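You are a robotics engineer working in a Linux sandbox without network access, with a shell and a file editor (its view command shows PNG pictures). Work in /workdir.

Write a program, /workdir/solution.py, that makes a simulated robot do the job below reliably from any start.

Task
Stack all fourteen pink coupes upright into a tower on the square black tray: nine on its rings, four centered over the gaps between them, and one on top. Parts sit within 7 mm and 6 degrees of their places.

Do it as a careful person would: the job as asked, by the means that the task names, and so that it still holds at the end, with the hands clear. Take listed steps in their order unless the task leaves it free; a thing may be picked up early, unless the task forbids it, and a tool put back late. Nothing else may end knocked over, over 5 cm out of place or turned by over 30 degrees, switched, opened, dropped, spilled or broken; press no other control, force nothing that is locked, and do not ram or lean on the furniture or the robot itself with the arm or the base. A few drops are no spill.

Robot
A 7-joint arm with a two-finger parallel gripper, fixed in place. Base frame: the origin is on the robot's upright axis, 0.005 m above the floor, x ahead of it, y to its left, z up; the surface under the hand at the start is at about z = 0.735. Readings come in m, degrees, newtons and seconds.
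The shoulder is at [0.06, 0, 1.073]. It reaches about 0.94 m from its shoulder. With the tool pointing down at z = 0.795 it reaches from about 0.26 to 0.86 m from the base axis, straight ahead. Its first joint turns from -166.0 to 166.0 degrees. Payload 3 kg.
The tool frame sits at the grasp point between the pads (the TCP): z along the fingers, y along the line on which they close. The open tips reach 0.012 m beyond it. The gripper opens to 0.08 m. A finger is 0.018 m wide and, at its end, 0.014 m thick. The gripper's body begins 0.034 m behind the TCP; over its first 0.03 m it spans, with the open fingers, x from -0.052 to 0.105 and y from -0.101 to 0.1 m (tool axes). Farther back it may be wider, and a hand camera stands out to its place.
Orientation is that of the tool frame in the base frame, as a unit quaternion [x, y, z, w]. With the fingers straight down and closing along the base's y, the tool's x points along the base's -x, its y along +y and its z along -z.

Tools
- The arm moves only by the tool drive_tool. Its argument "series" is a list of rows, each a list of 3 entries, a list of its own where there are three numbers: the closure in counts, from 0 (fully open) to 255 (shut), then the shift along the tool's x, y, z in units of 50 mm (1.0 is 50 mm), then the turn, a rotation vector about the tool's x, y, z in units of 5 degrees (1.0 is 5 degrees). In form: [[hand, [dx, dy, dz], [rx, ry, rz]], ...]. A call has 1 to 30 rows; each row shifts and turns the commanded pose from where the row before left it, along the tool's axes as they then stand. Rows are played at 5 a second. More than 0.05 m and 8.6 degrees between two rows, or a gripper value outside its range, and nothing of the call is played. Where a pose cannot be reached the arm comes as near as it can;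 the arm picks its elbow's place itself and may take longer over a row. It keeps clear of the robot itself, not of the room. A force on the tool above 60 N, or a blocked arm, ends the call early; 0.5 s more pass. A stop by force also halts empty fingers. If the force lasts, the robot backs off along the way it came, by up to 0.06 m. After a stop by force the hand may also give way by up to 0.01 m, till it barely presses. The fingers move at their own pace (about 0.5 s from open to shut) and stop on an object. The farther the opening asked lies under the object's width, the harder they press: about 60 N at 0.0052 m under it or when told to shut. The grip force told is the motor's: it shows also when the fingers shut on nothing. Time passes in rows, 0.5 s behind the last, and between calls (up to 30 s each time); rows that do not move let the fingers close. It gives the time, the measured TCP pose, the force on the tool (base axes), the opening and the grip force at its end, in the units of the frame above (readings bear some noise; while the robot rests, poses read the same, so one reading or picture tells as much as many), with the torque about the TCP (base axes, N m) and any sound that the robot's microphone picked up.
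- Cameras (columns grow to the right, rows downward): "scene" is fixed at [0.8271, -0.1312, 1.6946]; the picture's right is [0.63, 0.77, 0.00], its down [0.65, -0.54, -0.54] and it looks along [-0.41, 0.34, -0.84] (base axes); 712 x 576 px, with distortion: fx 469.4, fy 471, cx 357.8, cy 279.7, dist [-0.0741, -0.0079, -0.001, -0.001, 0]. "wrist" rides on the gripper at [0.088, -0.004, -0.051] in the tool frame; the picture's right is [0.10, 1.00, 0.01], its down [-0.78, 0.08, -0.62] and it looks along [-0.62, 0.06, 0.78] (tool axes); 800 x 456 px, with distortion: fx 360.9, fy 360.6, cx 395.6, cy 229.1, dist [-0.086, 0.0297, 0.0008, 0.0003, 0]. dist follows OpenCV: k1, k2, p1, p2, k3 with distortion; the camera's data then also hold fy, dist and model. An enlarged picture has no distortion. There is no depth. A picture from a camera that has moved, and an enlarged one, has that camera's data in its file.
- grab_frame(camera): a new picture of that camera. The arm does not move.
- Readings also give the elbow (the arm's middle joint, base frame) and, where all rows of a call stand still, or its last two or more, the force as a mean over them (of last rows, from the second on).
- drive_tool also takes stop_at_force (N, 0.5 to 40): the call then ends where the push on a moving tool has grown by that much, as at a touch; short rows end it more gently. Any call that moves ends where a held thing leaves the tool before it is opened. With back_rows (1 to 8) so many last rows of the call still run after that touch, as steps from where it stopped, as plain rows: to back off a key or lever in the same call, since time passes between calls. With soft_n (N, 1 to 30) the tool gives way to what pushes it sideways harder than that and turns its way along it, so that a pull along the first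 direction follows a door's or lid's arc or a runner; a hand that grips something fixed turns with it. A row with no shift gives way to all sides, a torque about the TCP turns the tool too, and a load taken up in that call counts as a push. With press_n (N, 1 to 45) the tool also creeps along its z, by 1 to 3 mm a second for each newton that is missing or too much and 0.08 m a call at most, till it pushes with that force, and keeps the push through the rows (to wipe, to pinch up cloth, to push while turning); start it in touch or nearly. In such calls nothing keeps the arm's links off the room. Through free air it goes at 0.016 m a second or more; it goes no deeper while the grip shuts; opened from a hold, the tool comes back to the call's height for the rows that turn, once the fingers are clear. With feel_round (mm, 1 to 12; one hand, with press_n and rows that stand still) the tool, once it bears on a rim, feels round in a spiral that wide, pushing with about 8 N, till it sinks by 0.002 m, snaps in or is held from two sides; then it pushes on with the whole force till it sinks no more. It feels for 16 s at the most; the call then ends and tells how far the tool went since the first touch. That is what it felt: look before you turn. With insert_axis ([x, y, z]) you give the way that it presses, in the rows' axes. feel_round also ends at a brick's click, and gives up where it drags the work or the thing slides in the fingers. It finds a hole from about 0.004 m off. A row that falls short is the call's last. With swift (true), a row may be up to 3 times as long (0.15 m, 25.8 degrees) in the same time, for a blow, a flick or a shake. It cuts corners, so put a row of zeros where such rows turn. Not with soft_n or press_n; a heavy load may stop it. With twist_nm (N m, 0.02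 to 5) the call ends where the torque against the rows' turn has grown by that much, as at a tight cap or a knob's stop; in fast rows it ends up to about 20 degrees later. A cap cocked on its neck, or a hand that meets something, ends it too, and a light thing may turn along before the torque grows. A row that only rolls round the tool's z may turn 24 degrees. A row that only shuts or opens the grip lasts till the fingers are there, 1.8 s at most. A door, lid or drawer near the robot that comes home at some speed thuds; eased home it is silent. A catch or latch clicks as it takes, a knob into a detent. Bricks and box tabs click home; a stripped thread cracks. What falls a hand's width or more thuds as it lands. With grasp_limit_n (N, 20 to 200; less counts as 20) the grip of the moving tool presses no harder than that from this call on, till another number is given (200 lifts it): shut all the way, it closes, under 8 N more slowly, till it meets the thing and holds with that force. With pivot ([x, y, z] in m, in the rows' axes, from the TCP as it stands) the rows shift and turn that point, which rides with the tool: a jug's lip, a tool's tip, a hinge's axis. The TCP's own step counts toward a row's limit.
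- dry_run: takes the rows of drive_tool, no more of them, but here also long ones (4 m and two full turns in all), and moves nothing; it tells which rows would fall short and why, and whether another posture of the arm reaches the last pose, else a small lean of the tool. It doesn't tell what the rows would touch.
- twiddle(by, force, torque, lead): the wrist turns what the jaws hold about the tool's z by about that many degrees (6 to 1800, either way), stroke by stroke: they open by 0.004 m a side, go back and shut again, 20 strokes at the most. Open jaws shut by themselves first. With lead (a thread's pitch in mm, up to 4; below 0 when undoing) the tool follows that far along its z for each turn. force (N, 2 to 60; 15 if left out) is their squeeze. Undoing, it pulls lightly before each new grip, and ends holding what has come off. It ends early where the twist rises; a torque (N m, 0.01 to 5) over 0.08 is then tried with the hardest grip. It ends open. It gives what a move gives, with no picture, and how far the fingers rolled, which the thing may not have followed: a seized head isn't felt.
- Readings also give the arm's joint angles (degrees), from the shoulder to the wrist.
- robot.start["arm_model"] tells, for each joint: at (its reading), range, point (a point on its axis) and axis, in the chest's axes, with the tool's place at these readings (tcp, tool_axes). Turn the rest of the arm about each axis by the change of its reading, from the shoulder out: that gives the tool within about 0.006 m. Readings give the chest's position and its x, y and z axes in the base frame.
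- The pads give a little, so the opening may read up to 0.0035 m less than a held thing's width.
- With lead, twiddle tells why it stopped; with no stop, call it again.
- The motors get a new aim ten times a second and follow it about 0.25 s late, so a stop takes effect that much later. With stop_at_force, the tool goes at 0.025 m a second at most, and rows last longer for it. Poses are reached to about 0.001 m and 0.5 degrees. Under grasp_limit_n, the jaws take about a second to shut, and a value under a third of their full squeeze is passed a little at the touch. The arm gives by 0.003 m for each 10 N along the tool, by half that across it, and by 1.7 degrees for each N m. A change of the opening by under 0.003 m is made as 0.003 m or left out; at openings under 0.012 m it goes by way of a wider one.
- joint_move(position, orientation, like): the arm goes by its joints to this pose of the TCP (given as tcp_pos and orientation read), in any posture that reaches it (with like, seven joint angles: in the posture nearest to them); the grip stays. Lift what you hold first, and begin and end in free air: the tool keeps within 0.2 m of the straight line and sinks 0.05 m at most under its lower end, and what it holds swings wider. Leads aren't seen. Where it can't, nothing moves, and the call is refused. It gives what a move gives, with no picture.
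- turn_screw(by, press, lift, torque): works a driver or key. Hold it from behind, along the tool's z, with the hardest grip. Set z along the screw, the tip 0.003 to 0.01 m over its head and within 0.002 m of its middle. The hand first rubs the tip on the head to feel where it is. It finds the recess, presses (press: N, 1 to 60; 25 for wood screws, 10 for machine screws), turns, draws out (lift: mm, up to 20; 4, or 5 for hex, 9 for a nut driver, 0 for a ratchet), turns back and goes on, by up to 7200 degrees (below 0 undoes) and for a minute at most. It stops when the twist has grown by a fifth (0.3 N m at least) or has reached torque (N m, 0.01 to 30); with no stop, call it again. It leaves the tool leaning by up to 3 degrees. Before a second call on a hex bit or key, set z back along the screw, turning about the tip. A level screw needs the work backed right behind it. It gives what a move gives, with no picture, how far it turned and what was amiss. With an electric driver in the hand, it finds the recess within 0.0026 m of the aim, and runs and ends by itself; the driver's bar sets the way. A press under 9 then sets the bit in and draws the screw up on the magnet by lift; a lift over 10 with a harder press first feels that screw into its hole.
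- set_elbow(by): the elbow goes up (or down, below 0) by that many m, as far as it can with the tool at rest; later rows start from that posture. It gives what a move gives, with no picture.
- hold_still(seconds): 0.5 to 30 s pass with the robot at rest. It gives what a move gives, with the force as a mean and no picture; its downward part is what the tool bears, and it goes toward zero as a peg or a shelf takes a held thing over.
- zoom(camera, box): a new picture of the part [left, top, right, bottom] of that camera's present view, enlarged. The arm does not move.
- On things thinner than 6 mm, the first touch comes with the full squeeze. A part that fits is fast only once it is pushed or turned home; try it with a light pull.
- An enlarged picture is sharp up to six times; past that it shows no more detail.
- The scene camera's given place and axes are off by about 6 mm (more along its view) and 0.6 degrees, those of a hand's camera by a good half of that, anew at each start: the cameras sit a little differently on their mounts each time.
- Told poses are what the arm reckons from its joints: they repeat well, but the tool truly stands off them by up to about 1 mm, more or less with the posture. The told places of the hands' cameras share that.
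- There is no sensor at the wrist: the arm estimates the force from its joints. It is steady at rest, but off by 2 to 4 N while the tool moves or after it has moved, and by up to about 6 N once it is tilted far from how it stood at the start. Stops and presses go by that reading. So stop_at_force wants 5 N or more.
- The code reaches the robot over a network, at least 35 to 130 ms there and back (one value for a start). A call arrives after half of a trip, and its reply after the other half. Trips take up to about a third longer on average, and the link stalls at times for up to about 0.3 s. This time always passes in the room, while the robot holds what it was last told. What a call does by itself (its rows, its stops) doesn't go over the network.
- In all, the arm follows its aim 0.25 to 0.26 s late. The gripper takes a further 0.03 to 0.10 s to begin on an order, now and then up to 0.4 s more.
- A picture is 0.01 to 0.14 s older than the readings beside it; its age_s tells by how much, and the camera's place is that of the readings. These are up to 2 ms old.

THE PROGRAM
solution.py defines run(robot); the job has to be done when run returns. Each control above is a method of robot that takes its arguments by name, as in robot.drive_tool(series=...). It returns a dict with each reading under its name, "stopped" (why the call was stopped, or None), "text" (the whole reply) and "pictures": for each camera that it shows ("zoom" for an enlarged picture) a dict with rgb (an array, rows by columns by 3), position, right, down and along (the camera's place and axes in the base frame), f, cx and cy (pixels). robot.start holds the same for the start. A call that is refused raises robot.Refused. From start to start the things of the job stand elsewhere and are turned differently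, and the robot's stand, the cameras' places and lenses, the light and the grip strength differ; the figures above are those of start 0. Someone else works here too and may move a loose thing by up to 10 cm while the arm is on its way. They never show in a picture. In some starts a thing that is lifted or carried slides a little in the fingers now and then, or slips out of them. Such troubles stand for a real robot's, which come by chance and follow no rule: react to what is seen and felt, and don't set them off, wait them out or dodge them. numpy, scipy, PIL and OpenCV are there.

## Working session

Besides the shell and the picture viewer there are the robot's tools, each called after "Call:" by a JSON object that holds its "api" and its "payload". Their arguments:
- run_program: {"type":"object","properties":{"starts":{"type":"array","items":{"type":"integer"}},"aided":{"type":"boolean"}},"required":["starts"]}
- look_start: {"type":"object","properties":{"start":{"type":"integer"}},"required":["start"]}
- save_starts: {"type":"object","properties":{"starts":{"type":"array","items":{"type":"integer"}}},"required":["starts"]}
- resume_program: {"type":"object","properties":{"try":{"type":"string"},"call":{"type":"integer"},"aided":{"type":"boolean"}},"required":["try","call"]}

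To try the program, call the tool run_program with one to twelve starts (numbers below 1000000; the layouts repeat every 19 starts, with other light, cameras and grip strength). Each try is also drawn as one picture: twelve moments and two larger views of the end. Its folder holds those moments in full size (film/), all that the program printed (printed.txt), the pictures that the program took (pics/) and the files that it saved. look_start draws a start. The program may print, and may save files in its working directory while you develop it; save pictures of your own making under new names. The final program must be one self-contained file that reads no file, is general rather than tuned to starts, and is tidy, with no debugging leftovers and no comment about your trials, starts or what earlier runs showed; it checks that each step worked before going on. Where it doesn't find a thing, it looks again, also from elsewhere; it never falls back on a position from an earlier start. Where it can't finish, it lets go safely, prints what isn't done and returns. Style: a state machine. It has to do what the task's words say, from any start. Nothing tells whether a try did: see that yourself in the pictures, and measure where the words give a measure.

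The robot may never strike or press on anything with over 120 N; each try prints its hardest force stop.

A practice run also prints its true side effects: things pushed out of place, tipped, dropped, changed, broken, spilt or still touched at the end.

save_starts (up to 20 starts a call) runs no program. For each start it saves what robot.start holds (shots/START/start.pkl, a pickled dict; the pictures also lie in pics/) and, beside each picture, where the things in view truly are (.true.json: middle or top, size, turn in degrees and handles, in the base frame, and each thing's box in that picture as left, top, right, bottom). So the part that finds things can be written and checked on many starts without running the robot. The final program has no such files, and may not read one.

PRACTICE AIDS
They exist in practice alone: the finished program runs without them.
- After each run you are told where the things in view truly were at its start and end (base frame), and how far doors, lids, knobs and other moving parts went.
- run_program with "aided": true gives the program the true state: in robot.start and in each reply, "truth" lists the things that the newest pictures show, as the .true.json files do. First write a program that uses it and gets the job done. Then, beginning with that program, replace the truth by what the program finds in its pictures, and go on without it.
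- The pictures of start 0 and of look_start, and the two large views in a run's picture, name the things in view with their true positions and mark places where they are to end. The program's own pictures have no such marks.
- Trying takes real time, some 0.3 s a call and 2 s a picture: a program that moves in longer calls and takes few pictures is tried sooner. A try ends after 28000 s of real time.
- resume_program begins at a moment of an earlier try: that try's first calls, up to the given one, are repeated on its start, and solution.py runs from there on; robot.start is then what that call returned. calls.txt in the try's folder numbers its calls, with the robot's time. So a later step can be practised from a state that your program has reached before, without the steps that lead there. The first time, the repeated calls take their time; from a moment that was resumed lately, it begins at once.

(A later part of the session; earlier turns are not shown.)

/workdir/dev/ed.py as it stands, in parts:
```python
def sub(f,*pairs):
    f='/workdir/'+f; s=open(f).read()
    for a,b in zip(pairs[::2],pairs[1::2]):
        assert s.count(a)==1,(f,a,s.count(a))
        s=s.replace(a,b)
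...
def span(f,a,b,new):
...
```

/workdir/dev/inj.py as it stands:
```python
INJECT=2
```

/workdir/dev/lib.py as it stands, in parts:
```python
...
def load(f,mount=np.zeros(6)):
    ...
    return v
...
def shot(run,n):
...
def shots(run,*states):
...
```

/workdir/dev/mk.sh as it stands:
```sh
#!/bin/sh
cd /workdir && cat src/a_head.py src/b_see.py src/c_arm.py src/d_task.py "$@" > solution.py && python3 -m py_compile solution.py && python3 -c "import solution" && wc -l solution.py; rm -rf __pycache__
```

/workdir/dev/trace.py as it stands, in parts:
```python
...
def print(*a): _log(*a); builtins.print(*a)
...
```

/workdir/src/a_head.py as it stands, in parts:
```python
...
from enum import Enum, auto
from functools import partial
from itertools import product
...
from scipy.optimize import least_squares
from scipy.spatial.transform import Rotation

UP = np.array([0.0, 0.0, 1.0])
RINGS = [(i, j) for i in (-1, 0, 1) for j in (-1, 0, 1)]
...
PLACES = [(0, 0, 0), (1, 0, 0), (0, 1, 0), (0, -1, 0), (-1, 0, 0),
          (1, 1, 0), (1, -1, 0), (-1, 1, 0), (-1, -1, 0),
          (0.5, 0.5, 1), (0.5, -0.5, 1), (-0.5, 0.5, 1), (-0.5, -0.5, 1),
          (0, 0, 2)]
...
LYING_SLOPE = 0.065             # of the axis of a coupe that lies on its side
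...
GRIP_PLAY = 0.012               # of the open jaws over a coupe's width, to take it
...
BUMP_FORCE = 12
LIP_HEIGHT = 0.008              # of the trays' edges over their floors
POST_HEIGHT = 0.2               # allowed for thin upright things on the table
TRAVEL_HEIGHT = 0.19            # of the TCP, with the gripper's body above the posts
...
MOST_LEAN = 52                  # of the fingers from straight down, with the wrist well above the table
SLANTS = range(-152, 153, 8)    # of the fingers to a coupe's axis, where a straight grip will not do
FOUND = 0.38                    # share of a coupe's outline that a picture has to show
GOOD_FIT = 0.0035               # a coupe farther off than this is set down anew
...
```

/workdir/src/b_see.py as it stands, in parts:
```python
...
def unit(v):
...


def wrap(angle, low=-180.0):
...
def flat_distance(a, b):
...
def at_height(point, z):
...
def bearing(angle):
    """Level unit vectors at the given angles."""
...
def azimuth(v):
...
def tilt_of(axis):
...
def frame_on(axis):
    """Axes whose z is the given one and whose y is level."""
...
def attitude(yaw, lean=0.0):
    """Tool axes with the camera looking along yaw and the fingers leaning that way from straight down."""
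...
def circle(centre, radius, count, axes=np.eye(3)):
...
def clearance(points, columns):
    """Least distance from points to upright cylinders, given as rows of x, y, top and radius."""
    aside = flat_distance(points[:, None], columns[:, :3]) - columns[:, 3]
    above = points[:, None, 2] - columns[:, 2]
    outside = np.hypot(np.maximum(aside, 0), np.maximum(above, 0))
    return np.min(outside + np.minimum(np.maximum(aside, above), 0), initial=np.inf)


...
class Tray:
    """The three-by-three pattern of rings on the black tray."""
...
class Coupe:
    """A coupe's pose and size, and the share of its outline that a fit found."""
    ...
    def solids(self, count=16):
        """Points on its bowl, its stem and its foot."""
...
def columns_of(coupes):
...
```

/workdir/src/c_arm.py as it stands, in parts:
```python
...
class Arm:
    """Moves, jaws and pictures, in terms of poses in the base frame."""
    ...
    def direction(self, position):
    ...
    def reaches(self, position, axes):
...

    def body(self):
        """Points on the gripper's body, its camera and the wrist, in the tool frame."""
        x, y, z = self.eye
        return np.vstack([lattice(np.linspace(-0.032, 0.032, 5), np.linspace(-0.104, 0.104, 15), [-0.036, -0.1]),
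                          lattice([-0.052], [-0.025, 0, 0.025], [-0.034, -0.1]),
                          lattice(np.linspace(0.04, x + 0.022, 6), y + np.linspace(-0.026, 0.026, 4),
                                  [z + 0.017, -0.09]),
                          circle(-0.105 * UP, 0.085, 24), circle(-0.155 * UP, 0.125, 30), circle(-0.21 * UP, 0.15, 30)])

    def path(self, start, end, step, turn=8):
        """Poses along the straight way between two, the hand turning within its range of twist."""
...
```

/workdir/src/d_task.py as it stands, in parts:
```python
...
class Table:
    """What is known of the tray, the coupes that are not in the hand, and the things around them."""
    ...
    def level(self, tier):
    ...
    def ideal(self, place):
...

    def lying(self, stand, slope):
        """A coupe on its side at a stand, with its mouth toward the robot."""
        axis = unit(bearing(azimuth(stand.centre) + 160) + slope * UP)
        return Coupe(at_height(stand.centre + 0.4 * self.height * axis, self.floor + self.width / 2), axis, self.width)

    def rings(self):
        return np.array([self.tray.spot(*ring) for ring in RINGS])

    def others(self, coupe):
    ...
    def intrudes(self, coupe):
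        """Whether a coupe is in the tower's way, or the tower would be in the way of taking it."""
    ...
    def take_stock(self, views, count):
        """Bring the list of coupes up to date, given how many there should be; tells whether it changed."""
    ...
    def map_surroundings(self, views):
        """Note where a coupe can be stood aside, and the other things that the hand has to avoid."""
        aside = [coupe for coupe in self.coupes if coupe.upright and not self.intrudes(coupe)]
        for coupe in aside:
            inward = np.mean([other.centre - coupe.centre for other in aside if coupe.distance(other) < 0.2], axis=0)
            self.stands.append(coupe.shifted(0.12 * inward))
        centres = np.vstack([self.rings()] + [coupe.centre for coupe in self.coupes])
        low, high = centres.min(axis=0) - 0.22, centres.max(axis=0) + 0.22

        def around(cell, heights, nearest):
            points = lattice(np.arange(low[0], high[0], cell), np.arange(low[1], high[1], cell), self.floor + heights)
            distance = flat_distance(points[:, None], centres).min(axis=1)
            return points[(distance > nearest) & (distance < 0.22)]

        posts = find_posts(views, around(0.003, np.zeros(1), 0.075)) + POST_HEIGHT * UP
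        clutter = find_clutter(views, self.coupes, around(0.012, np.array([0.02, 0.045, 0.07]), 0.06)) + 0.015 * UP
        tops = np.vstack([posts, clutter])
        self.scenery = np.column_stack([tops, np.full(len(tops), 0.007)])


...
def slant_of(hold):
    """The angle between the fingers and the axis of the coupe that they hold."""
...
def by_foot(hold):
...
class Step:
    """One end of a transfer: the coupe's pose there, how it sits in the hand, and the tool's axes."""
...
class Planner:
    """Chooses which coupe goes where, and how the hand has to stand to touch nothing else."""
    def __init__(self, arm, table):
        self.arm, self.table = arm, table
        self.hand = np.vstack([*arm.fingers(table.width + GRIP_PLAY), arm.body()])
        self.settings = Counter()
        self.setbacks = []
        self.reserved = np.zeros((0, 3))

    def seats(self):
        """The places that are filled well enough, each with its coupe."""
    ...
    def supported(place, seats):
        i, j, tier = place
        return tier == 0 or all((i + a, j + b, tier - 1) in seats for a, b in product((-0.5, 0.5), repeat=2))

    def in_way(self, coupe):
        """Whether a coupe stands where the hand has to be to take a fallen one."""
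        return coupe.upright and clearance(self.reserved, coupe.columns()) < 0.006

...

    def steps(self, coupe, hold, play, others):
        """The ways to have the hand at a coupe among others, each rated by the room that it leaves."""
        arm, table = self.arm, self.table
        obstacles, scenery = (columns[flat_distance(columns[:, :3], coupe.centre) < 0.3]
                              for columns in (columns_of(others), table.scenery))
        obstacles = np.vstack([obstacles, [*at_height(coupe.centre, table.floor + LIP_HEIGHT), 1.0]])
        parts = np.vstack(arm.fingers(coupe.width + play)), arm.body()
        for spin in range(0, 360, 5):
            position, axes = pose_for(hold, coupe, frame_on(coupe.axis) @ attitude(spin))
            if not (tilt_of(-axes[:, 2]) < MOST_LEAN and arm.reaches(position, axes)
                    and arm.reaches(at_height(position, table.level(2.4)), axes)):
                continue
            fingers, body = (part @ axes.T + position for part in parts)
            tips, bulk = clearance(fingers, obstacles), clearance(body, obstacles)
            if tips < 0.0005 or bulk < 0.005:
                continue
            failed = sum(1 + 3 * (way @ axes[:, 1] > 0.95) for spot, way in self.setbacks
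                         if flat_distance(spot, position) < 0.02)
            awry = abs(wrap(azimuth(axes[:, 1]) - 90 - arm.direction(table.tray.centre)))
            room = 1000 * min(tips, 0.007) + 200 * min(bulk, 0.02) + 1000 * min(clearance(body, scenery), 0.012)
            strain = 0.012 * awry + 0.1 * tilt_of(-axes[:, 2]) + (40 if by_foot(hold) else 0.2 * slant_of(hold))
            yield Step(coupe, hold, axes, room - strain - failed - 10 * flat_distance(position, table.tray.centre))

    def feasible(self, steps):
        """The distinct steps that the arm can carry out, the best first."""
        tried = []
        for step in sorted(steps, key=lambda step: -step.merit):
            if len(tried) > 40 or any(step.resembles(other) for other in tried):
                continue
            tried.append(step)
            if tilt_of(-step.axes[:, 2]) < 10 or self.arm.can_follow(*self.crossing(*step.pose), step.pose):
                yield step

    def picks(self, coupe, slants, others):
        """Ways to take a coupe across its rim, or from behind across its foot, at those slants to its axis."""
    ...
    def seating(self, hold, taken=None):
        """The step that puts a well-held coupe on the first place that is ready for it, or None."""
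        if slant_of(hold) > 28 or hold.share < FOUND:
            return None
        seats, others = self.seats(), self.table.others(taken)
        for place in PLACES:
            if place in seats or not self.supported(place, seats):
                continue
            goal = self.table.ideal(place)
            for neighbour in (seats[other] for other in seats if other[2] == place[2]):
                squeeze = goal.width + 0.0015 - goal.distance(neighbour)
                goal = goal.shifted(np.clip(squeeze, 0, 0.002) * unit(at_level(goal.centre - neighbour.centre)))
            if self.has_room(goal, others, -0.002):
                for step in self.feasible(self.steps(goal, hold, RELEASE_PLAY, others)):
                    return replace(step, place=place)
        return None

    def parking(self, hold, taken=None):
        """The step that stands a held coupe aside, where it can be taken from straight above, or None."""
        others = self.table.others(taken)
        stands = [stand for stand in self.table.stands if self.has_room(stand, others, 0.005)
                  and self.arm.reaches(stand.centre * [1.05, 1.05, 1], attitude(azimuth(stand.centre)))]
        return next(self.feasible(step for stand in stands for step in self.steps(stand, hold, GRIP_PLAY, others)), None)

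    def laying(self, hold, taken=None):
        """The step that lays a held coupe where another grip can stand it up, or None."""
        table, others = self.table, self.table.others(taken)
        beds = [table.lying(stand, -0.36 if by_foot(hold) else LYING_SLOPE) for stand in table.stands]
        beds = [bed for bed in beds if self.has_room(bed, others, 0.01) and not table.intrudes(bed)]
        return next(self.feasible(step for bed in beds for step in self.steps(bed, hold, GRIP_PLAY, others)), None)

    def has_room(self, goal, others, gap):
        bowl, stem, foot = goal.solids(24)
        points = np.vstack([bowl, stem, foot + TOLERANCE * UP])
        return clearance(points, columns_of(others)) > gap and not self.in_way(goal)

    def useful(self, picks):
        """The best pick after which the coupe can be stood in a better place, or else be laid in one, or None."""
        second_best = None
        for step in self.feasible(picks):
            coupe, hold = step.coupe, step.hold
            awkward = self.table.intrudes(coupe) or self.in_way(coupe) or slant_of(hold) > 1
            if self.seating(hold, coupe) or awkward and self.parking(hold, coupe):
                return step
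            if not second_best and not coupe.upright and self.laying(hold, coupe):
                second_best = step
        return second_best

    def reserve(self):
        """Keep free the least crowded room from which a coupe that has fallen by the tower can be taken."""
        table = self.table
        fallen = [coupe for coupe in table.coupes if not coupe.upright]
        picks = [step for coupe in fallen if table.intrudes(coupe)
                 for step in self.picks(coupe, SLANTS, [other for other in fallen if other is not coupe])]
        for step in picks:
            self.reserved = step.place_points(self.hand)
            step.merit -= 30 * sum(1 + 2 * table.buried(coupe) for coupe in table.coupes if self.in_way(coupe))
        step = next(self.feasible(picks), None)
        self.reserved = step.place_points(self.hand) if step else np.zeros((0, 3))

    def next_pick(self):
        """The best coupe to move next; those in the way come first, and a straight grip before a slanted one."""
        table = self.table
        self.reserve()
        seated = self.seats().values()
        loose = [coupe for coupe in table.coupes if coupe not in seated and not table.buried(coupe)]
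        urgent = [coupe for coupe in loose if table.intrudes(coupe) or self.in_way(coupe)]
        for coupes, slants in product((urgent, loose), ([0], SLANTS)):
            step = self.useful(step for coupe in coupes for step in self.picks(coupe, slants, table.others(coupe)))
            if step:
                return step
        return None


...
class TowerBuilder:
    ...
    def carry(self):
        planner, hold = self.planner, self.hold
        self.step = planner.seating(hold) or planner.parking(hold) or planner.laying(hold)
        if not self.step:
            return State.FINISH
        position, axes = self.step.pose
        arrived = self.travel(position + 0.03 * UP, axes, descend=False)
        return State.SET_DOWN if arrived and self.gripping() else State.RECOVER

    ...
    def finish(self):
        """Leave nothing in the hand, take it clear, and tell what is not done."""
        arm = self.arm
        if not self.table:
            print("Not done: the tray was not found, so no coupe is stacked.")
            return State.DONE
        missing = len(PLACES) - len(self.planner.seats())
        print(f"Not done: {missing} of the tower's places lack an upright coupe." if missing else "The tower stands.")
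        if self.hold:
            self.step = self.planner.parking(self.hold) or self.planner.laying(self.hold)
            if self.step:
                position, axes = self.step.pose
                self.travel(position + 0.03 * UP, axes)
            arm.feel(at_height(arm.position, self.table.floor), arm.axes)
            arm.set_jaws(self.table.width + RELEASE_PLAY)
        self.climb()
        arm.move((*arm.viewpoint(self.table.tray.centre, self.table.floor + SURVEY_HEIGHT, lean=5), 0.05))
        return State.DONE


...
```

View /workdir/dev/m.png

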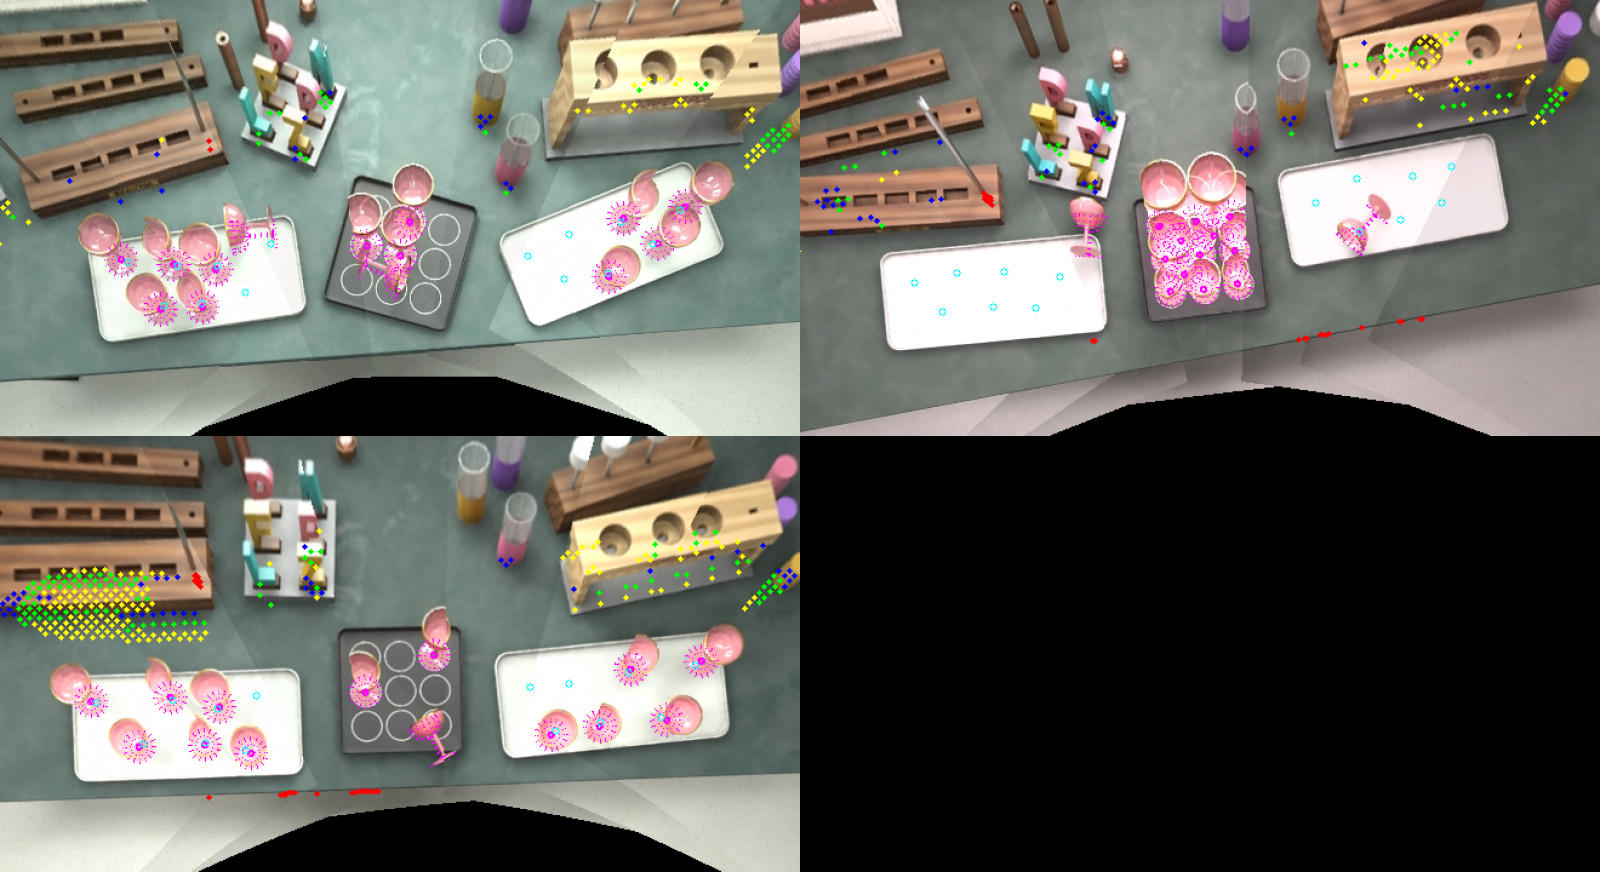

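```bash
cd /workdir/dev; cat > sim.py <<'EOF'
from lib import *
class FakeRobot:
    Refused=Exception
    def __init__(s):
        f=sorted(glob.glob('/workdir/shots/*/start.pkl'))[0]; s.start=pickle.load(open(f,'rb'))
    def dry_run(s,series): return {'text':'every row is in reach'}
def world(d):
    arm=Arm(FakeRobot()); arm.position,arm.axes=d['p'],d['R']
    t=Table(Tray(*d['tray'])); t.coupes=[Coupe(*c,.7) for c in d['coupes']]; t.stands=[Coupe(s,UP,t.width) for s in d['stands']]; t.scenery=d['scenery']
    return arm,t,Planner(arm,t)
S=pickle.load(open('states.pkl','rb'))
EOF
cat > t20.py <<'EOF'
from sim import *
for run in (56,57,54):
    arm,t,P=world(S[run]); print(run,'width',t.width,'floor',t.floor)
    for c in t.coupes:
        if c.upright: continue
        print(' coupe',c.centre,tilt_of(c.axis),'mouth dir rel',wrap(azimuth(c.axis)-azimuth(c.centre)),'intrudes',t.intrudes(c))
        for sl in SLANTS:
            ps=list(P.picks(c,[sl],t.others(c))); p0=list(P.picks(c,[sl],[]))
            if p0:
                h=p0[0].hold
                print('   slant',sl,'picks',len(ps),len(p0),'lean %.0f'%min(tilt_of(-p.axes[:,2]) for p in p0),'park',bool(P.parking(h,c)),'lay',bool(P.laying(h,c)))
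EOF
python3 t20.py
```

```text
56 width 0.05345986876663864 floor 0.7454999999999999
 coupe [0.47 0.46 0.82] 4.896351359463202 mouth dir rel -86.93212647904812 intrudes True
   slant -56 picks 0 13 lean 51 park False lay False
   slant -48 picks 0 43 lean 43 park True lay False
   slant -40 picks 0 60 lean 35 park True lay False
   slant -32 picks 0 60 lean 27 park True lay False
   slant -24 picks 0 60 lean 19 park True lay False
   slant -16 picks 0 60 lean 11 park True lay False
   slant -8 picks 0 60 lean 3 park True lay False
   slant 0 picks 0 60 lean 5 park True lay False
   slant 8 picks 0 60 lean 3 park True lay False
   slant 16 picks 0 60 lean 11 park True lay False
   slant 24 picks 0 60 lean 19 park True lay False
   slant 32 picks 0 60 lean 27 park True lay False
   slant 40 picks 0 40 lean 35 park True lay False
   slant 48 picks 0 7 lean 43 park False lay True
 coupe [0.64 0.2  0.77] 86.98843995711852 mouth dir rel 159.10430098460893 intrudes False
   slant -112 picks 1 1 lean 25 park False lay True
   slant -104 picks 1 1 lean 17 park False lay True
   slant -96 picks 3 3 lean 9 park False lay True
   slant -88 picks 3 3 lean 1 park False lay True
   slant -80 picks 3 3 lean 7 park False lay True
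   slant -72 picks 3 3 lean 15 park False lay True
   slant -64 picks 3 3 lean 23 park False lay True
   slant 48 picks 1 1 lean 39 park False lay True
   slant 56 picks 1 1 lean 31 park False lay True
   slant 64 picks 3 3 lean 23 park False lay True
   slant 72 picks 3 3 lean 15 park False lay True
   slant 80 picks 3 3 lean 7 park False lay True
   slant 88 picks 3 3 lean 1 park False lay True
   slant 96 picks 3 3 lean 9 park False lay True
   slant 104 picks 1 1 lean 17 park False lay True
 coupe [0.41 0.56 0.77] 90.88426910466949 mouth dir rel -18.115578112396207 intrudes True
57 width 0.05416746128557953 floor 0.739
 coupe [0.42 0.34 0.77] 81.8011571302993 mouth dir rel 34.03399967783409 intrudes True
   slant 40 picks 0 3 lean 42 park True lay False
   slant 48 picks 2 3 lean 34 park False lay False
   slant 56 picks 3 3 lean 26 park False lay False
   slant 64 picks 3 3 lean 18 park False lay False
   slant 72 picks 5 5 lean 10 park False lay False
   slant 80 picks 5 5 lean 2 park False lay False
   slant 88 picks 5 5 lean 6 park False lay False
   slant 96 picks 3 3 lean 14 park False lay False
54 width 0.05561293146774576 floor 0.744
 coupe [0.19 0.57 0.77] 85.38314796960087 mouth dir rel 67.29038511828 intrudes False
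   slant 40 picks 0 3 lean 45 park True lay False
   slant 48 picks 0 3 lean 37 park False lay False
   slant 56 picks 0 3 lean 29 park False lay False
   slant 64 picks 0 3 lean 21 park False lay False
   slant 72 picks 0 3 lean 13 park False lay False
   slant 80 picks 0 3 lean 5 park False lay False
   slant 88 picks 0 5 lean 3 park False lay False
   slant 96 picks 0 3 lean 11 park False lay False
   slant 104 picks 0 1 lean 19 park False lay True
 coupe [0.33 0.32 0.77] 86.46920597333813 mouth dir rel -113.90433032375938 intrudes True
   slant -96 picks 0 3 lean 10 park False lay False
   slant -88 picks 0 3 lean 2 park False lay False
   slant -80 picks 0 3 lean 6 park False lay False
   slant -72 picks 0 1 lean 14 park False lay False
   slant -64 picks 0 1 lean 22 park False lay False
```

```bash
cd /workdir/dev; cat ed.py; ls ../runs | tr '\n' ' '; cp -r ../src src_019
```

```text
def sub(f,*pairs):
    f='/workdir/'+f; s=open(f).read()
    for a,b in zip(pairs[::2],pairs[1::2]):
        assert s.count(a)==1,(f,a,s.count(a))
        s=s.replace(a,b)
    open(f,'w').write(s)
def span(f,a,b,new):
    f='/workdir/'+f; s=open(f).read(); assert s.count(a)==1,(a,s.count(a))
    i=s.index(a); j=s.index(b,i+1) if b else len(s)
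    open(f,'w').write(s[:i]+new+s[j:])
002_start0 003_start1 003_start12 003_start7 004_start10 004_start11 004_start13 004_start14 004_start16 004_start2 004_start3 004_start4 004_start5 004_start6 004_start8 004_start9 005_start11 005_start3 005_start5 006_start3 006_start5 006_start8 007_start3 007_start5 008_start20 008_start26 008_start31 008_start32 008_start33 008_start35 009_start40 010_start10 010_start13 010_start31 010_start41 010_start42 010_start8 011_start43 011_start44 011_start45 012_start46 012_start47 012_start48 012_start49 012_start50 012_start51 013_start47 014_start51 015_start46 016_start47 017_start51 018_start46 019_start52 019_start53 019_start54 019_start55 019_start56 019_start57 
```

```bash
cd /workdir/dev; cat > e1.py <<'EOF'
from ed import *
sub('src/a_head.py',
"LIP_HEIGHT = 0.008              # of the trays' edges over their floors\n","GROUND = 0.003                  # over the trays' floors; with its margin the hand then clears their edges\n",
"FOUND = 0.38 ","RIGHTING_SLANT = 40             # keeps the hand off the table both with the coupe lying and with it standing\nSPINS = Rotation.from_euler(\"Z\", np.arange(0, 360, 5)[:, None], degrees=True).as_matrix()\nFOUND = 0.38 ")
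span('src/d_task.py',"    def lying(self, stand, slope):","    def rings(self):",'''    def lying(self, middle, heading, slope=LYING_SLOPE):
        """A coupe on its side around a point, with its mouth facing that way."""
        axis = unit(bearing(heading) + slope * UP)
        return Coupe(at_height(middle + 0.4 * self.height * axis, self.floor + self.width / 2), axis, self.width)

''')
span('src/d_task.py',"    def steps(self, coupe, hold, play, others):","    def feasible(self, steps):",'''    def steps(self, coupe, hold, play, others):
        """The ways to have the hand at a coupe among others, each rated by the room that it leaves."""
        arm, table = self.arm, self.table
        obstacles, scenery = (columns[flat_distance(columns[:, :3], coupe.centre) < 0.3]
                              for columns in (columns_of(others), table.scenery))
        obstacles = np.vstack([obstacles, [*at_height(coupe.centre, table.floor + GROUND), 1.0]])
        parts, ahead = (np.vstack(arm.fingers(coupe.width + play)), arm.body), arm.direction(table.tray.centre)
        ways = frame_on(coupe.axis) @ SPINS @ frame_on(hold.axis).T
        for axes in ways[(tilt_of(-ways.T[2]) < MOST_LEAN) & (bearing(ahead) @ ways.T[2] > -0.4)]:
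            position, lean = coupe.centre - axes @ hold.centre, tilt_of(-axes[:, 2])
            if not (arm.reaches(position, axes) and arm.reaches(at_height(position, table.level(2.4)), axes)):
                continue
            fingers, body = (part @ axes.T + position for part in parts)
            tips, bulk = clearance(fingers, obstacles), clearance(body, obstacles)
            if tips < 0.0005 or bulk < 0.005:
                continue
            around = clearance(body, scenery)
            if lean > 30 and around < 0.01:
                continue
            failed = sum(1 + 3 * (way @ axes[:, 1] > 0.95) for spot, way in self.setbacks
                         if flat_distance(spot, position) < 0.02)
            awry = abs(wrap(azimuth(axes[:, 1]) - 90 - ahead))
            room = 1000 * min(tips, 0.007) + 200 * min(bulk, 0.02) + 1000 * min(around, 0.012)
            strain = 0.012 * awry + 0.1 * lean + (40 if by_foot(hold) else 0.2 * slant_of(hold))
            yield Step(coupe, hold, axes, room - strain - failed - 10 * flat_distance(position, table.tray.centre))

''')
span('src/d_task.py',"    def parking(self, hold, taken=None):","    def has_room(",'''    def parking(self, hold, taken=None):
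        """The step that stands a held coupe where it can be taken from straight above, or None."""
        table, others = self.table, self.table.others(taken)
        stands = [stand for stand in table.stands
                  if self.arm.reaches(stand.centre * [1.05, 1.05, 1], attitude(azimuth(stand.centre)))]
        if slant_of(hold) > SEATING_SLANT:
            stands += [table.ideal((*ring, 0)) for ring in RINGS]
        return next(self.feasible(step for stand in stands if self.has_room(stand, others, 0.005)
                                  for step in self.steps(stand, hold, GRIP_PLAY, others)), None)

    def handicap(self, coupe, others):
        """What keeps a fallen coupe from being stood up: 0 nothing, 1 other coupes, 2 how it lies, 3 the tower."""
        if any(self.picks(coupe, [RIGHTING_SLANT], others)):
            return 0
        if self.table.intrudes(coupe):
            return 3
        return 1 if any(self.picks(coupe, [RIGHTING_SLANT], [])) else 2

    def beds(self, taken=None):
        """Where and which way a coupe could lie with less handicap than it has, grouped from the best on."""
        table, others = self.table, self.table.others(taken)
        groups = [[], [], [], []]
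        for middle in [stand.centre for stand in table.stands] + [table.tray.centre]:
            for heading in azimuth(middle) + np.arange(90, 271, 30):
                bed = table.lying(middle, heading)
                if self.has_room(bed, others, 0.01):
                    groups[self.handicap(bed, others)].append((middle, heading))
        return groups[:self.handicap(taken, others)] if taken else groups

    def laying(self, hold, beds, taken=None):
        """The step that lays a held coupe on the best of the beds, or None."""
        table, others = self.table, self.table.others(taken)
        for group in beds:
            goals = [table.lying(*bed, -0.36) if by_foot(hold) else table.lying(*bed) for bed in group]
            for step in self.feasible(step for goal in goals for step in self.steps(goal, hold, GRIP_PLAY, others)):
                return step
        return None

''')
span('src/d_task.py',"    def useful(self, picks):","    def reserve(self):",'''    def rescue(self, coupe):
        """The best slanted pick after which a coupe can be stood up, or else be laid in a better place, or None."""
        picks = []
        for step in self.feasible(self.picks(coupe, SLANTS, self.table.others(coupe))):
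            if self.seating(step.hold, coupe) or self.parking(step.hold, coupe):
                return step
            picks.append(step)
        beds = self.beds(coupe) if picks and not coupe.upright else []
        return next((step for step in picks if self.laying(step.hold, beds, coupe)), None)

''')
span('src/d_task.py',"        for coupes, slants in product((urgent, loose), ([0], SLANTS)):","        return None\n\n\n# ----",'''        for coupes in (urgent, [coupe for coupe in loose if coupe not in urgent]):
            straight = [step for coupe in coupes for step in self.picks(coupe, [0], table.others(coupe))]
            for step in self.feasible(straight):
                if self.seating(step.hold, step.coupe) or coupes is urgent and self.parking(step.hold, step.coupe):
                    return step
            awkward = [coupe for coupe in coupes if all(step.coupe is not coupe for step in straight)]
            for step in filter(None, map(self.rescue, awkward)):
                return step
''')
sub('src/d_task.py',"arm.body()])","arm.body])","if slant_of(hold) > 28 or","if slant_of(hold) > SEATING_SLANT or",
"planner.laying(hold)\n","planner.laying(hold, planner.beds())\n",
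"self.planner.laying(self.hold)","self.planner.laying(self.hold, self.planner.beds())",
"            return points[(distance > nearest) & (distance < 0.22)]\n","""            beyond = (points - self.tray.centre) @ bearing(azimuth(self.tray.centre)) > -0.05
            return points[beyond & (distance > nearest) & (distance < 0.22)]
""","and the other things that the hand has to avoid","and the things behind the trays that the hand has to avoid")
sub('src/a_head.py',"RIGHTING_SLANT = 40 ","SEATING_SLANT = 28              # a coupe held at more is stood down and taken anew\nRIGHTING_SLANT = 40 ","from functools import partial","from functools import cached_property, partial")
sub('src/c_arm.py',"    def body(self):","    @cached_property\n    def body(self):")
EOF
python3 e1.py
cat > mklay.py <<'EOF'
from lib import *
L={}
for run in sorted(glob.glob('/workdir/runs/01[0129]_*')):
    k=int(run.split('start')[1])%19
    if k in L: continue
    try:
        vs=[shot(run,n) for n in shots(run,'survey')[:7]]; t=vs[0].table; t.take_stock(vs,14); t.map_surroundings(vs)
    except Exception as e: print(run,e); continue
    if len(t.coupes)==14: L[k]=dict(tray=(t.tray.centre,t.tray.yaw,t.tray.pitch),coupes=[(c.centre,c.axis,c.width) for c in t.coupes],stands=[s.centre for s in t.stands],scenery=t.scenery,p=vs[3].d['p'],R=vs[3].d['R'])
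    print(k,len(t.coupes),len(t.stands),len(t.scenery),end=' | ')
pickle.dump(L,open('layouts.pkl','wb'))
EOF
time python3 mklay.py
cat >> sim.py <<'EOF'
L=pickle.load(open('layouts.pkl','rb'))
def transfer(arm,t,P,log):
    s=P.next_pick()
    if not s: return False
    t.coupes.remove(s.coupe); h=s.hold
    g=P.seating(h) or P.parking(h) or P.laying(h,P.beds())
    if not g: log.append('NOGOAL'); return False
    c=g.coupe
    if not c.upright: c=t.lying(c.centre-.4*t.height*c.axis,azimuth(c.axis))
    t.coupes.append(replace(c,share=.7))
    log.append(('s' if g.place else 'P' if c.upright else 'L')+('%.0f'%slant_of(h) if slant_of(h)>1 else '')); return True
def scenario(seed):
    rng=np.random.default_rng(seed); k=sorted(L)[rng.integers(len(L))]; arm,t,P=world(L[k]); log=[]
    drops=sorted(rng.choice(14,rng.integers(1,3),replace=False))
    for _ in range(45):
        if drops and len(P.seats())>=drops[0]:
            s=P.next_pick()
            if s and s.coupe.upright:
                drops.pop(0); t.coupes.remove(s.coupe)
                while 1:
                    m=s.coupe.centre+rng.uniform(0,.8)*(t.tray.centre-s.coupe.centre)+rng.normal(0,.035,3)
                    c=t.lying(m,rng.uniform(0,360))
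                    if clearance(np.vstack(c.solids()),columns_of(t.coupes))>-.004: break
                t.coupes.append(c); log.append('D')
        if not transfer(arm,t,P,log): break
    return arm,t,P,log,k
def plot(t,P):
    im=np.full((260,660,3),255,np.uint8); a=azimuth(t.tray.centre)
    def px(p): d=p[:3]-t.tray.centre; return int((.66-d@bearing(a+90))/.002),int((.3-d@bearing(a))/.002)
    for p in t.scenery: cv2.circle(im,px(p),2,(255,0,0) if p[2]>t.floor+.15 else (200,200,0),-1)
    for p in P.reserved: cv2.circle(im,px(p),0,(0,160,0),-1)
    for p in t.rings(): cv2.circle(im,px(p),12,(180,180,180),1)
    for c in t.stands: cv2.circle(im,px(c.centre),3,(0,200,255),1)
    for c in t.coupes:
        if c.upright: cv2.circle(im,px(c.centre),int(t.width/.004),(0,0,255),1)
        else:
            for p in np.vstack(c.solids()): cv2.circle(im,px(p),1,(255,0,255),-1)
    return im
if __name__=='__main__':
    ims=[]
    for seed in eval(sys.argv[1]):
        t0=time.time(); arm,t,P,log,k=scenario(seed); ok=len(P.seats())==14
        print(seed,k,'ok  ' if ok else 'FAIL',' '.join(log).replace('s s','ss').replace('s s','ss')[:110],'%.0fs'%(time.time()-t0),flush=True)
        if not ok:
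            im=plot(t,P); cv2.putText(im,str(seed),(5,250),0,.7,(0,0,0)); cv2.imwrite('/tmp/f%d.png'%seed,im)
            pickle.dump(dict(L[k],coupes=[(c.centre,c.axis,c.width) for c in t.coupes]),open('/tmp/f%d.pkl'%seed,'wb'))
EOF
export OMP_NUM_THREADS=1 OPENBLAS_NUM_THREADS=1; (timeout 330 python3 sim.py 'range(0,20)' > /tmp/a.txt 2>&1 & timeout 330 python3 sim.py 'range(20,40)' > /tmp/b.txt 2>&1; wait); cat /tmp/a.txt /tmp/b.txt
```

```text
10 14 14 339 | 13 14 14 260 | 12 14 14 417 | 3 14 14 913 | 4 14 14 147 | 8 14 14 997 | 5 14 14 402 | 6 14 14 388 | 7 14 14 142 | 9 14 14 703 | 11 14 14 540 | 14 14 14 625 | 15 14 14 399 | 16 14 14 92 | 17 14 14 169 | 18 14 14 165 | 0 14 14 438 | 0 16 ok   sss D L88 sss D ssssss L80 P48 s P48 s 42s
1 10 ok   sssssssss D sss8 s24 L80 P40 D L96 P40 s 29s
2 16 ok   s D s L72 sssssssssss L80 P48 s 25s
3 15 ok   ss D s P40 ssssssssssss8 20s
4 14 ok   sssssss D ssss D P48 ss8 L80 P48 s 37s
5 13 ok   D L88 P48 ssssssssss D ss L80 P40 s 18s
6 9 ok   ssss D L72 ss D L80 ssssss16 P48 s P48 s 59s
7 18 FAIL ssssssss D ssss D P8 L104 P40 P40 40s
8 14 ok   sss D s L64 ssssssss8 s8 L80 P48 s 39s
20 17 ok   sss D s L64 sssssssss P48 s 25s
21 7 ok   sssss D sss D ssss L64 P48 s L80 P48 s 36s
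22 15 ok   sssssssss D ssss8 P48 s 23s
23 0 ok   sssss D sss D L64 ssss L64 P40 s P40 s 52s
24 8 ok   ssssssssss D L56 P40 sss8 s8 46s
25 10 ok   sssssssssss D s8 s24 P40 s 17s
26 16 ok   sssssss D ssssss P48 s 9s
27 0 ok   ss D ss D ssssssss L96 L72 P40 s P40 s 68s
28 13 ok   ss D ssssssssss D L104 P48 s P48 s 44s
real	1m36.469s
user	1m24.962s
sys	0m2.892s
```

```bash
cd /workdir/dev; export OMP_NUM_THREADS=1 OPENBLAS_NUM_THREADS=1; cp /tmp/f7.png m.png; cat > t21.py <<'EOF'
from sim import *
arm,t,P=world(pickle.load(open('/tmp/f%s.pkl'%sys.argv[1],'rb'))); P.reserve(); print('seats',len(P.seats()),'width',t.width)
for c in t.coupes:
    if c in P.seats().values(): continue
    o=t.others(c); ps=list(P.picks(c,SLANTS,o))
    print(c.centre,'r %.2f'%np.linalg.norm(c.centre[:2]),'tilt %.0f'%tilt_of(c.axis),'rel %.0f'%wrap(azimuth(c.axis)-azimuth(c.centre)),'intr',t.intrudes(c),'way',P.in_way(c),'slants',sorted({round(slant_of(p.hold)*np.sign(-p.hold.axis[0])) for p in ps}),'free',len(list(P.picks(c,SLANTS,[]))),'' if c.upright else ('hc',P.handicap(c,o),[len(g) for g in P.beds(c)]))
EOF
python3 t21.py 7; python3 -m cProfile -s tottime sim.py '[3]' | head -22
```

```text
seats 11 width 0.05345986876663864
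[0.3  0.54 0.81] r 0.61 tilt 0 rel -61 intr False way False slants [-32, -24, -16, -8, 0, 8, 16, 24, 32] free 590 
[0.23 0.53 0.81] r 0.58 tilt 0 rel -67 intr False way False slants [-48, -40, -32, -24, -16, -8, 0, 8, 16, 24, 32, 40] free 608 
[0.66 0.28 0.81] r 0.71 tilt 0 rel -23 intr False way False slants [-48, -40, -32, -24, -16, -8, 0, 8, 16, 24, 32, 40] free 630 
3 15 ok   ss D s P40 ssssssssssss8 24s
         3403170 function calls (3386274 primitive calls) in 24.713 seconds

   Ordered by: internal time

   ncalls  tottime  percall  cumtime  percall filename:lineno(function)
    29304    6.295    0.000   20.752    0.001 b_see:61(clearance)
    74281    6.134    0.000    6.134    0.000 {method 'reduce' of 'numpy.ufunc' objects}
    87852    4.704    0.000   10.884    0.000 _linalg.py:2623(norm)
    40415    3.690    0.000   14.315    0.000 b_see:13(flat_distance)
     7026    0.343    0.000   22.232    0.003 d_task:223(steps)
   149667    0.242    0.000    0.242    0.000 b_see:341(foot)
    23598    0.203    0.000    0.317    0.000 c_arm:36(overreach)
    29028    0.175    0.000    0.175    0.000 d_task:235(<genexpr>)
    52451    0.150    0.000    0.150    0.000 b_see:31(azimuth)
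   175483    0.143    0.000    0.143    0.000 {built-in method numpy.array}
    36253    0.141    0.000    0.410    0.000 b_see:35(tilt_of)
   142954    0.141    0.000    0.541    0.000 b_see:363(carries)
    36349    0.115    0.000    0.115    0.000 _methods.py:98(_clip)
    23494    0.115    0.000    0.309    0.000 b_see:25(bearing)
    29693    0.093    0.000    0.233    0.000 fromnumeric.py:69(_wrapreduction)
    24125    0.087    0.000    0.115    0.000 shape_base.py:380(stack)
```

View /workdir/dev/m.png

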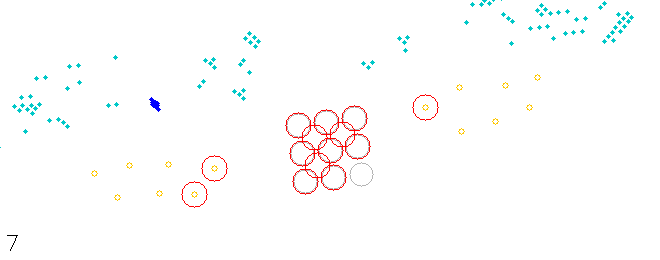

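```bash
cd /workdir/dev; export OMP_NUM_THREADS=1 OPENBLAS_NUM_THREADS=1; cat > e1.py <<'EOF'
from ed import *
span('src/b_see.py',"    aside = flat_distance(points[:, None], columns[:, :3])","\n\n# -----",'''    aside = cdist(points[:, :2], columns[:, :2]) - columns[:, 3]
    above = points[:, 2:] - columns[:, 2]
    outside = np.sqrt(np.min(np.maximum(aside, 0) ** 2 + np.maximum(above, 0) ** 2, initial=np.inf))
    return outside or np.min(np.maximum(aside, above))
''')
sub('src/a_head.py',"from scipy.spatial.transform","from scipy.spatial.distance import cdist\nfrom scipy.spatial.transform")
span('src/d_task.py',"        i, j, tier = place\n        return tier == 0","\n    def in_way",'''        """Whether the tiers under a place are full; a gap in them could not be reached later."""
        return all(other in seats for other in PLACES if other[2] < place[2])
''')
EOF
python3 e1.py; rm /tmp/f*.p??; (timeout 560 python3 sim.py 'range(7,100)' > /tmp/a.txt 2>&1 & timeout 560 python3 sim.py 'range(100,200)' > /tmp/b.txt 2>&1; wait); cat /tmp/a.txt /tmp/b.txt | grep -c ok; cat /tmp/a.txt /tmp/b.txt | grep -v ok; cat /tmp/a.txt /tmp/b.txt | awk 'length>75'
```

```text
133
137 10 FAIL sss D L64 P40 ssssssssss8 D 4s
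```

```bash
cd /workdir/dev; export OMP_NUM_THREADS=1 OPENBLAS_NUM_THREADS=1; cp /tmp/f137.png m.png; python3 t21.py 137; cat /tmp/a.txt /tmp/b.txt | tr ' ' '\n' | grep -E '^[LP][0-9]*$' | sort | uniq -c | sort -rn | tr '\n' ' '; cat /tmp/a.txt /tmp/b.txt | awk 'length>62'
```

```text
seats 13 width 0.05474381959149411
[0.21 0.87 0.77] r 0.89 tilt 86 rel -153 intr False way False slants [] free 0 ('hc', 2, [45, 9])
    122 P48      87 P40      39 L64      31 L72      29 P      22 L80      22 L104      17 L96      13 L56      12 L88       2 P24       2 L128       2 L120       2 L112       1 L48 7 18 ok   ssssssss D ssss D P P P P L104 ssss L72 P40 s P40 s 15s
122 16 ok   ss D sssssssssss L72 P48 D P P P P P L104 sssss P48 s 12s
135 10 ok   sss D L96 P40 ssssssss D P P P P L80 sssss8 s24 P40 s 10s
```

View /workdir/dev/m.png

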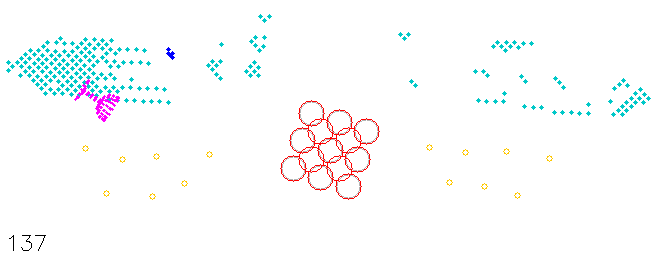

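```bash
cd /workdir/dev; cat > e1.py <<'EOF'
from ed import *
sub('src/d_task.py',"else 0.2 * slant_of(hold))","else 0.35 * slant_of(hold))",
"        return next((step for step in picks if self.laying","        picks.sort(key=lambda step: step.axes[2, 2] - 0.002 * step.merit)\n        return next((step for step in picks if self.laying")
EOF
python3 - <<'EOF'
import sys; sys.path.insert(0,'/workdir/dev')
from ed import *
sub('src/d_task.py',"(40 if by_foot(hold) else 0.2 * slant_of(hold))","0.35 * min(slant_of(hold), MOST_LEAN) + 20 * by_foot(hold)")
EOF
export OMP_NUM_THREADS=1 OPENBLAS_NUM_THREADS=1; timeout 60 python3 sim.py 'range(0,6)'; cd ..; dev/mk.sh dev/trace.py dev/inj.py
```

```text
0 16 ok   sss D L96 sss D ssssss L80 P40 s P40 s 10s
1 10 ok   sssssssss D sss8 s24 L88 P40 D L96 P40 s 8s
2 16 ok   s D s L80 sssssssssss P40 s 5s
3 15 ok   ss D s P40 ssssssssssss8 5s
4 14 ok   sssssss D ssss D P40 ss8 L88 P48 s 10s
5 13 ok   D L88 P40 ssssssssss D ss L80 P40 s 6s
1470 solution.py
```

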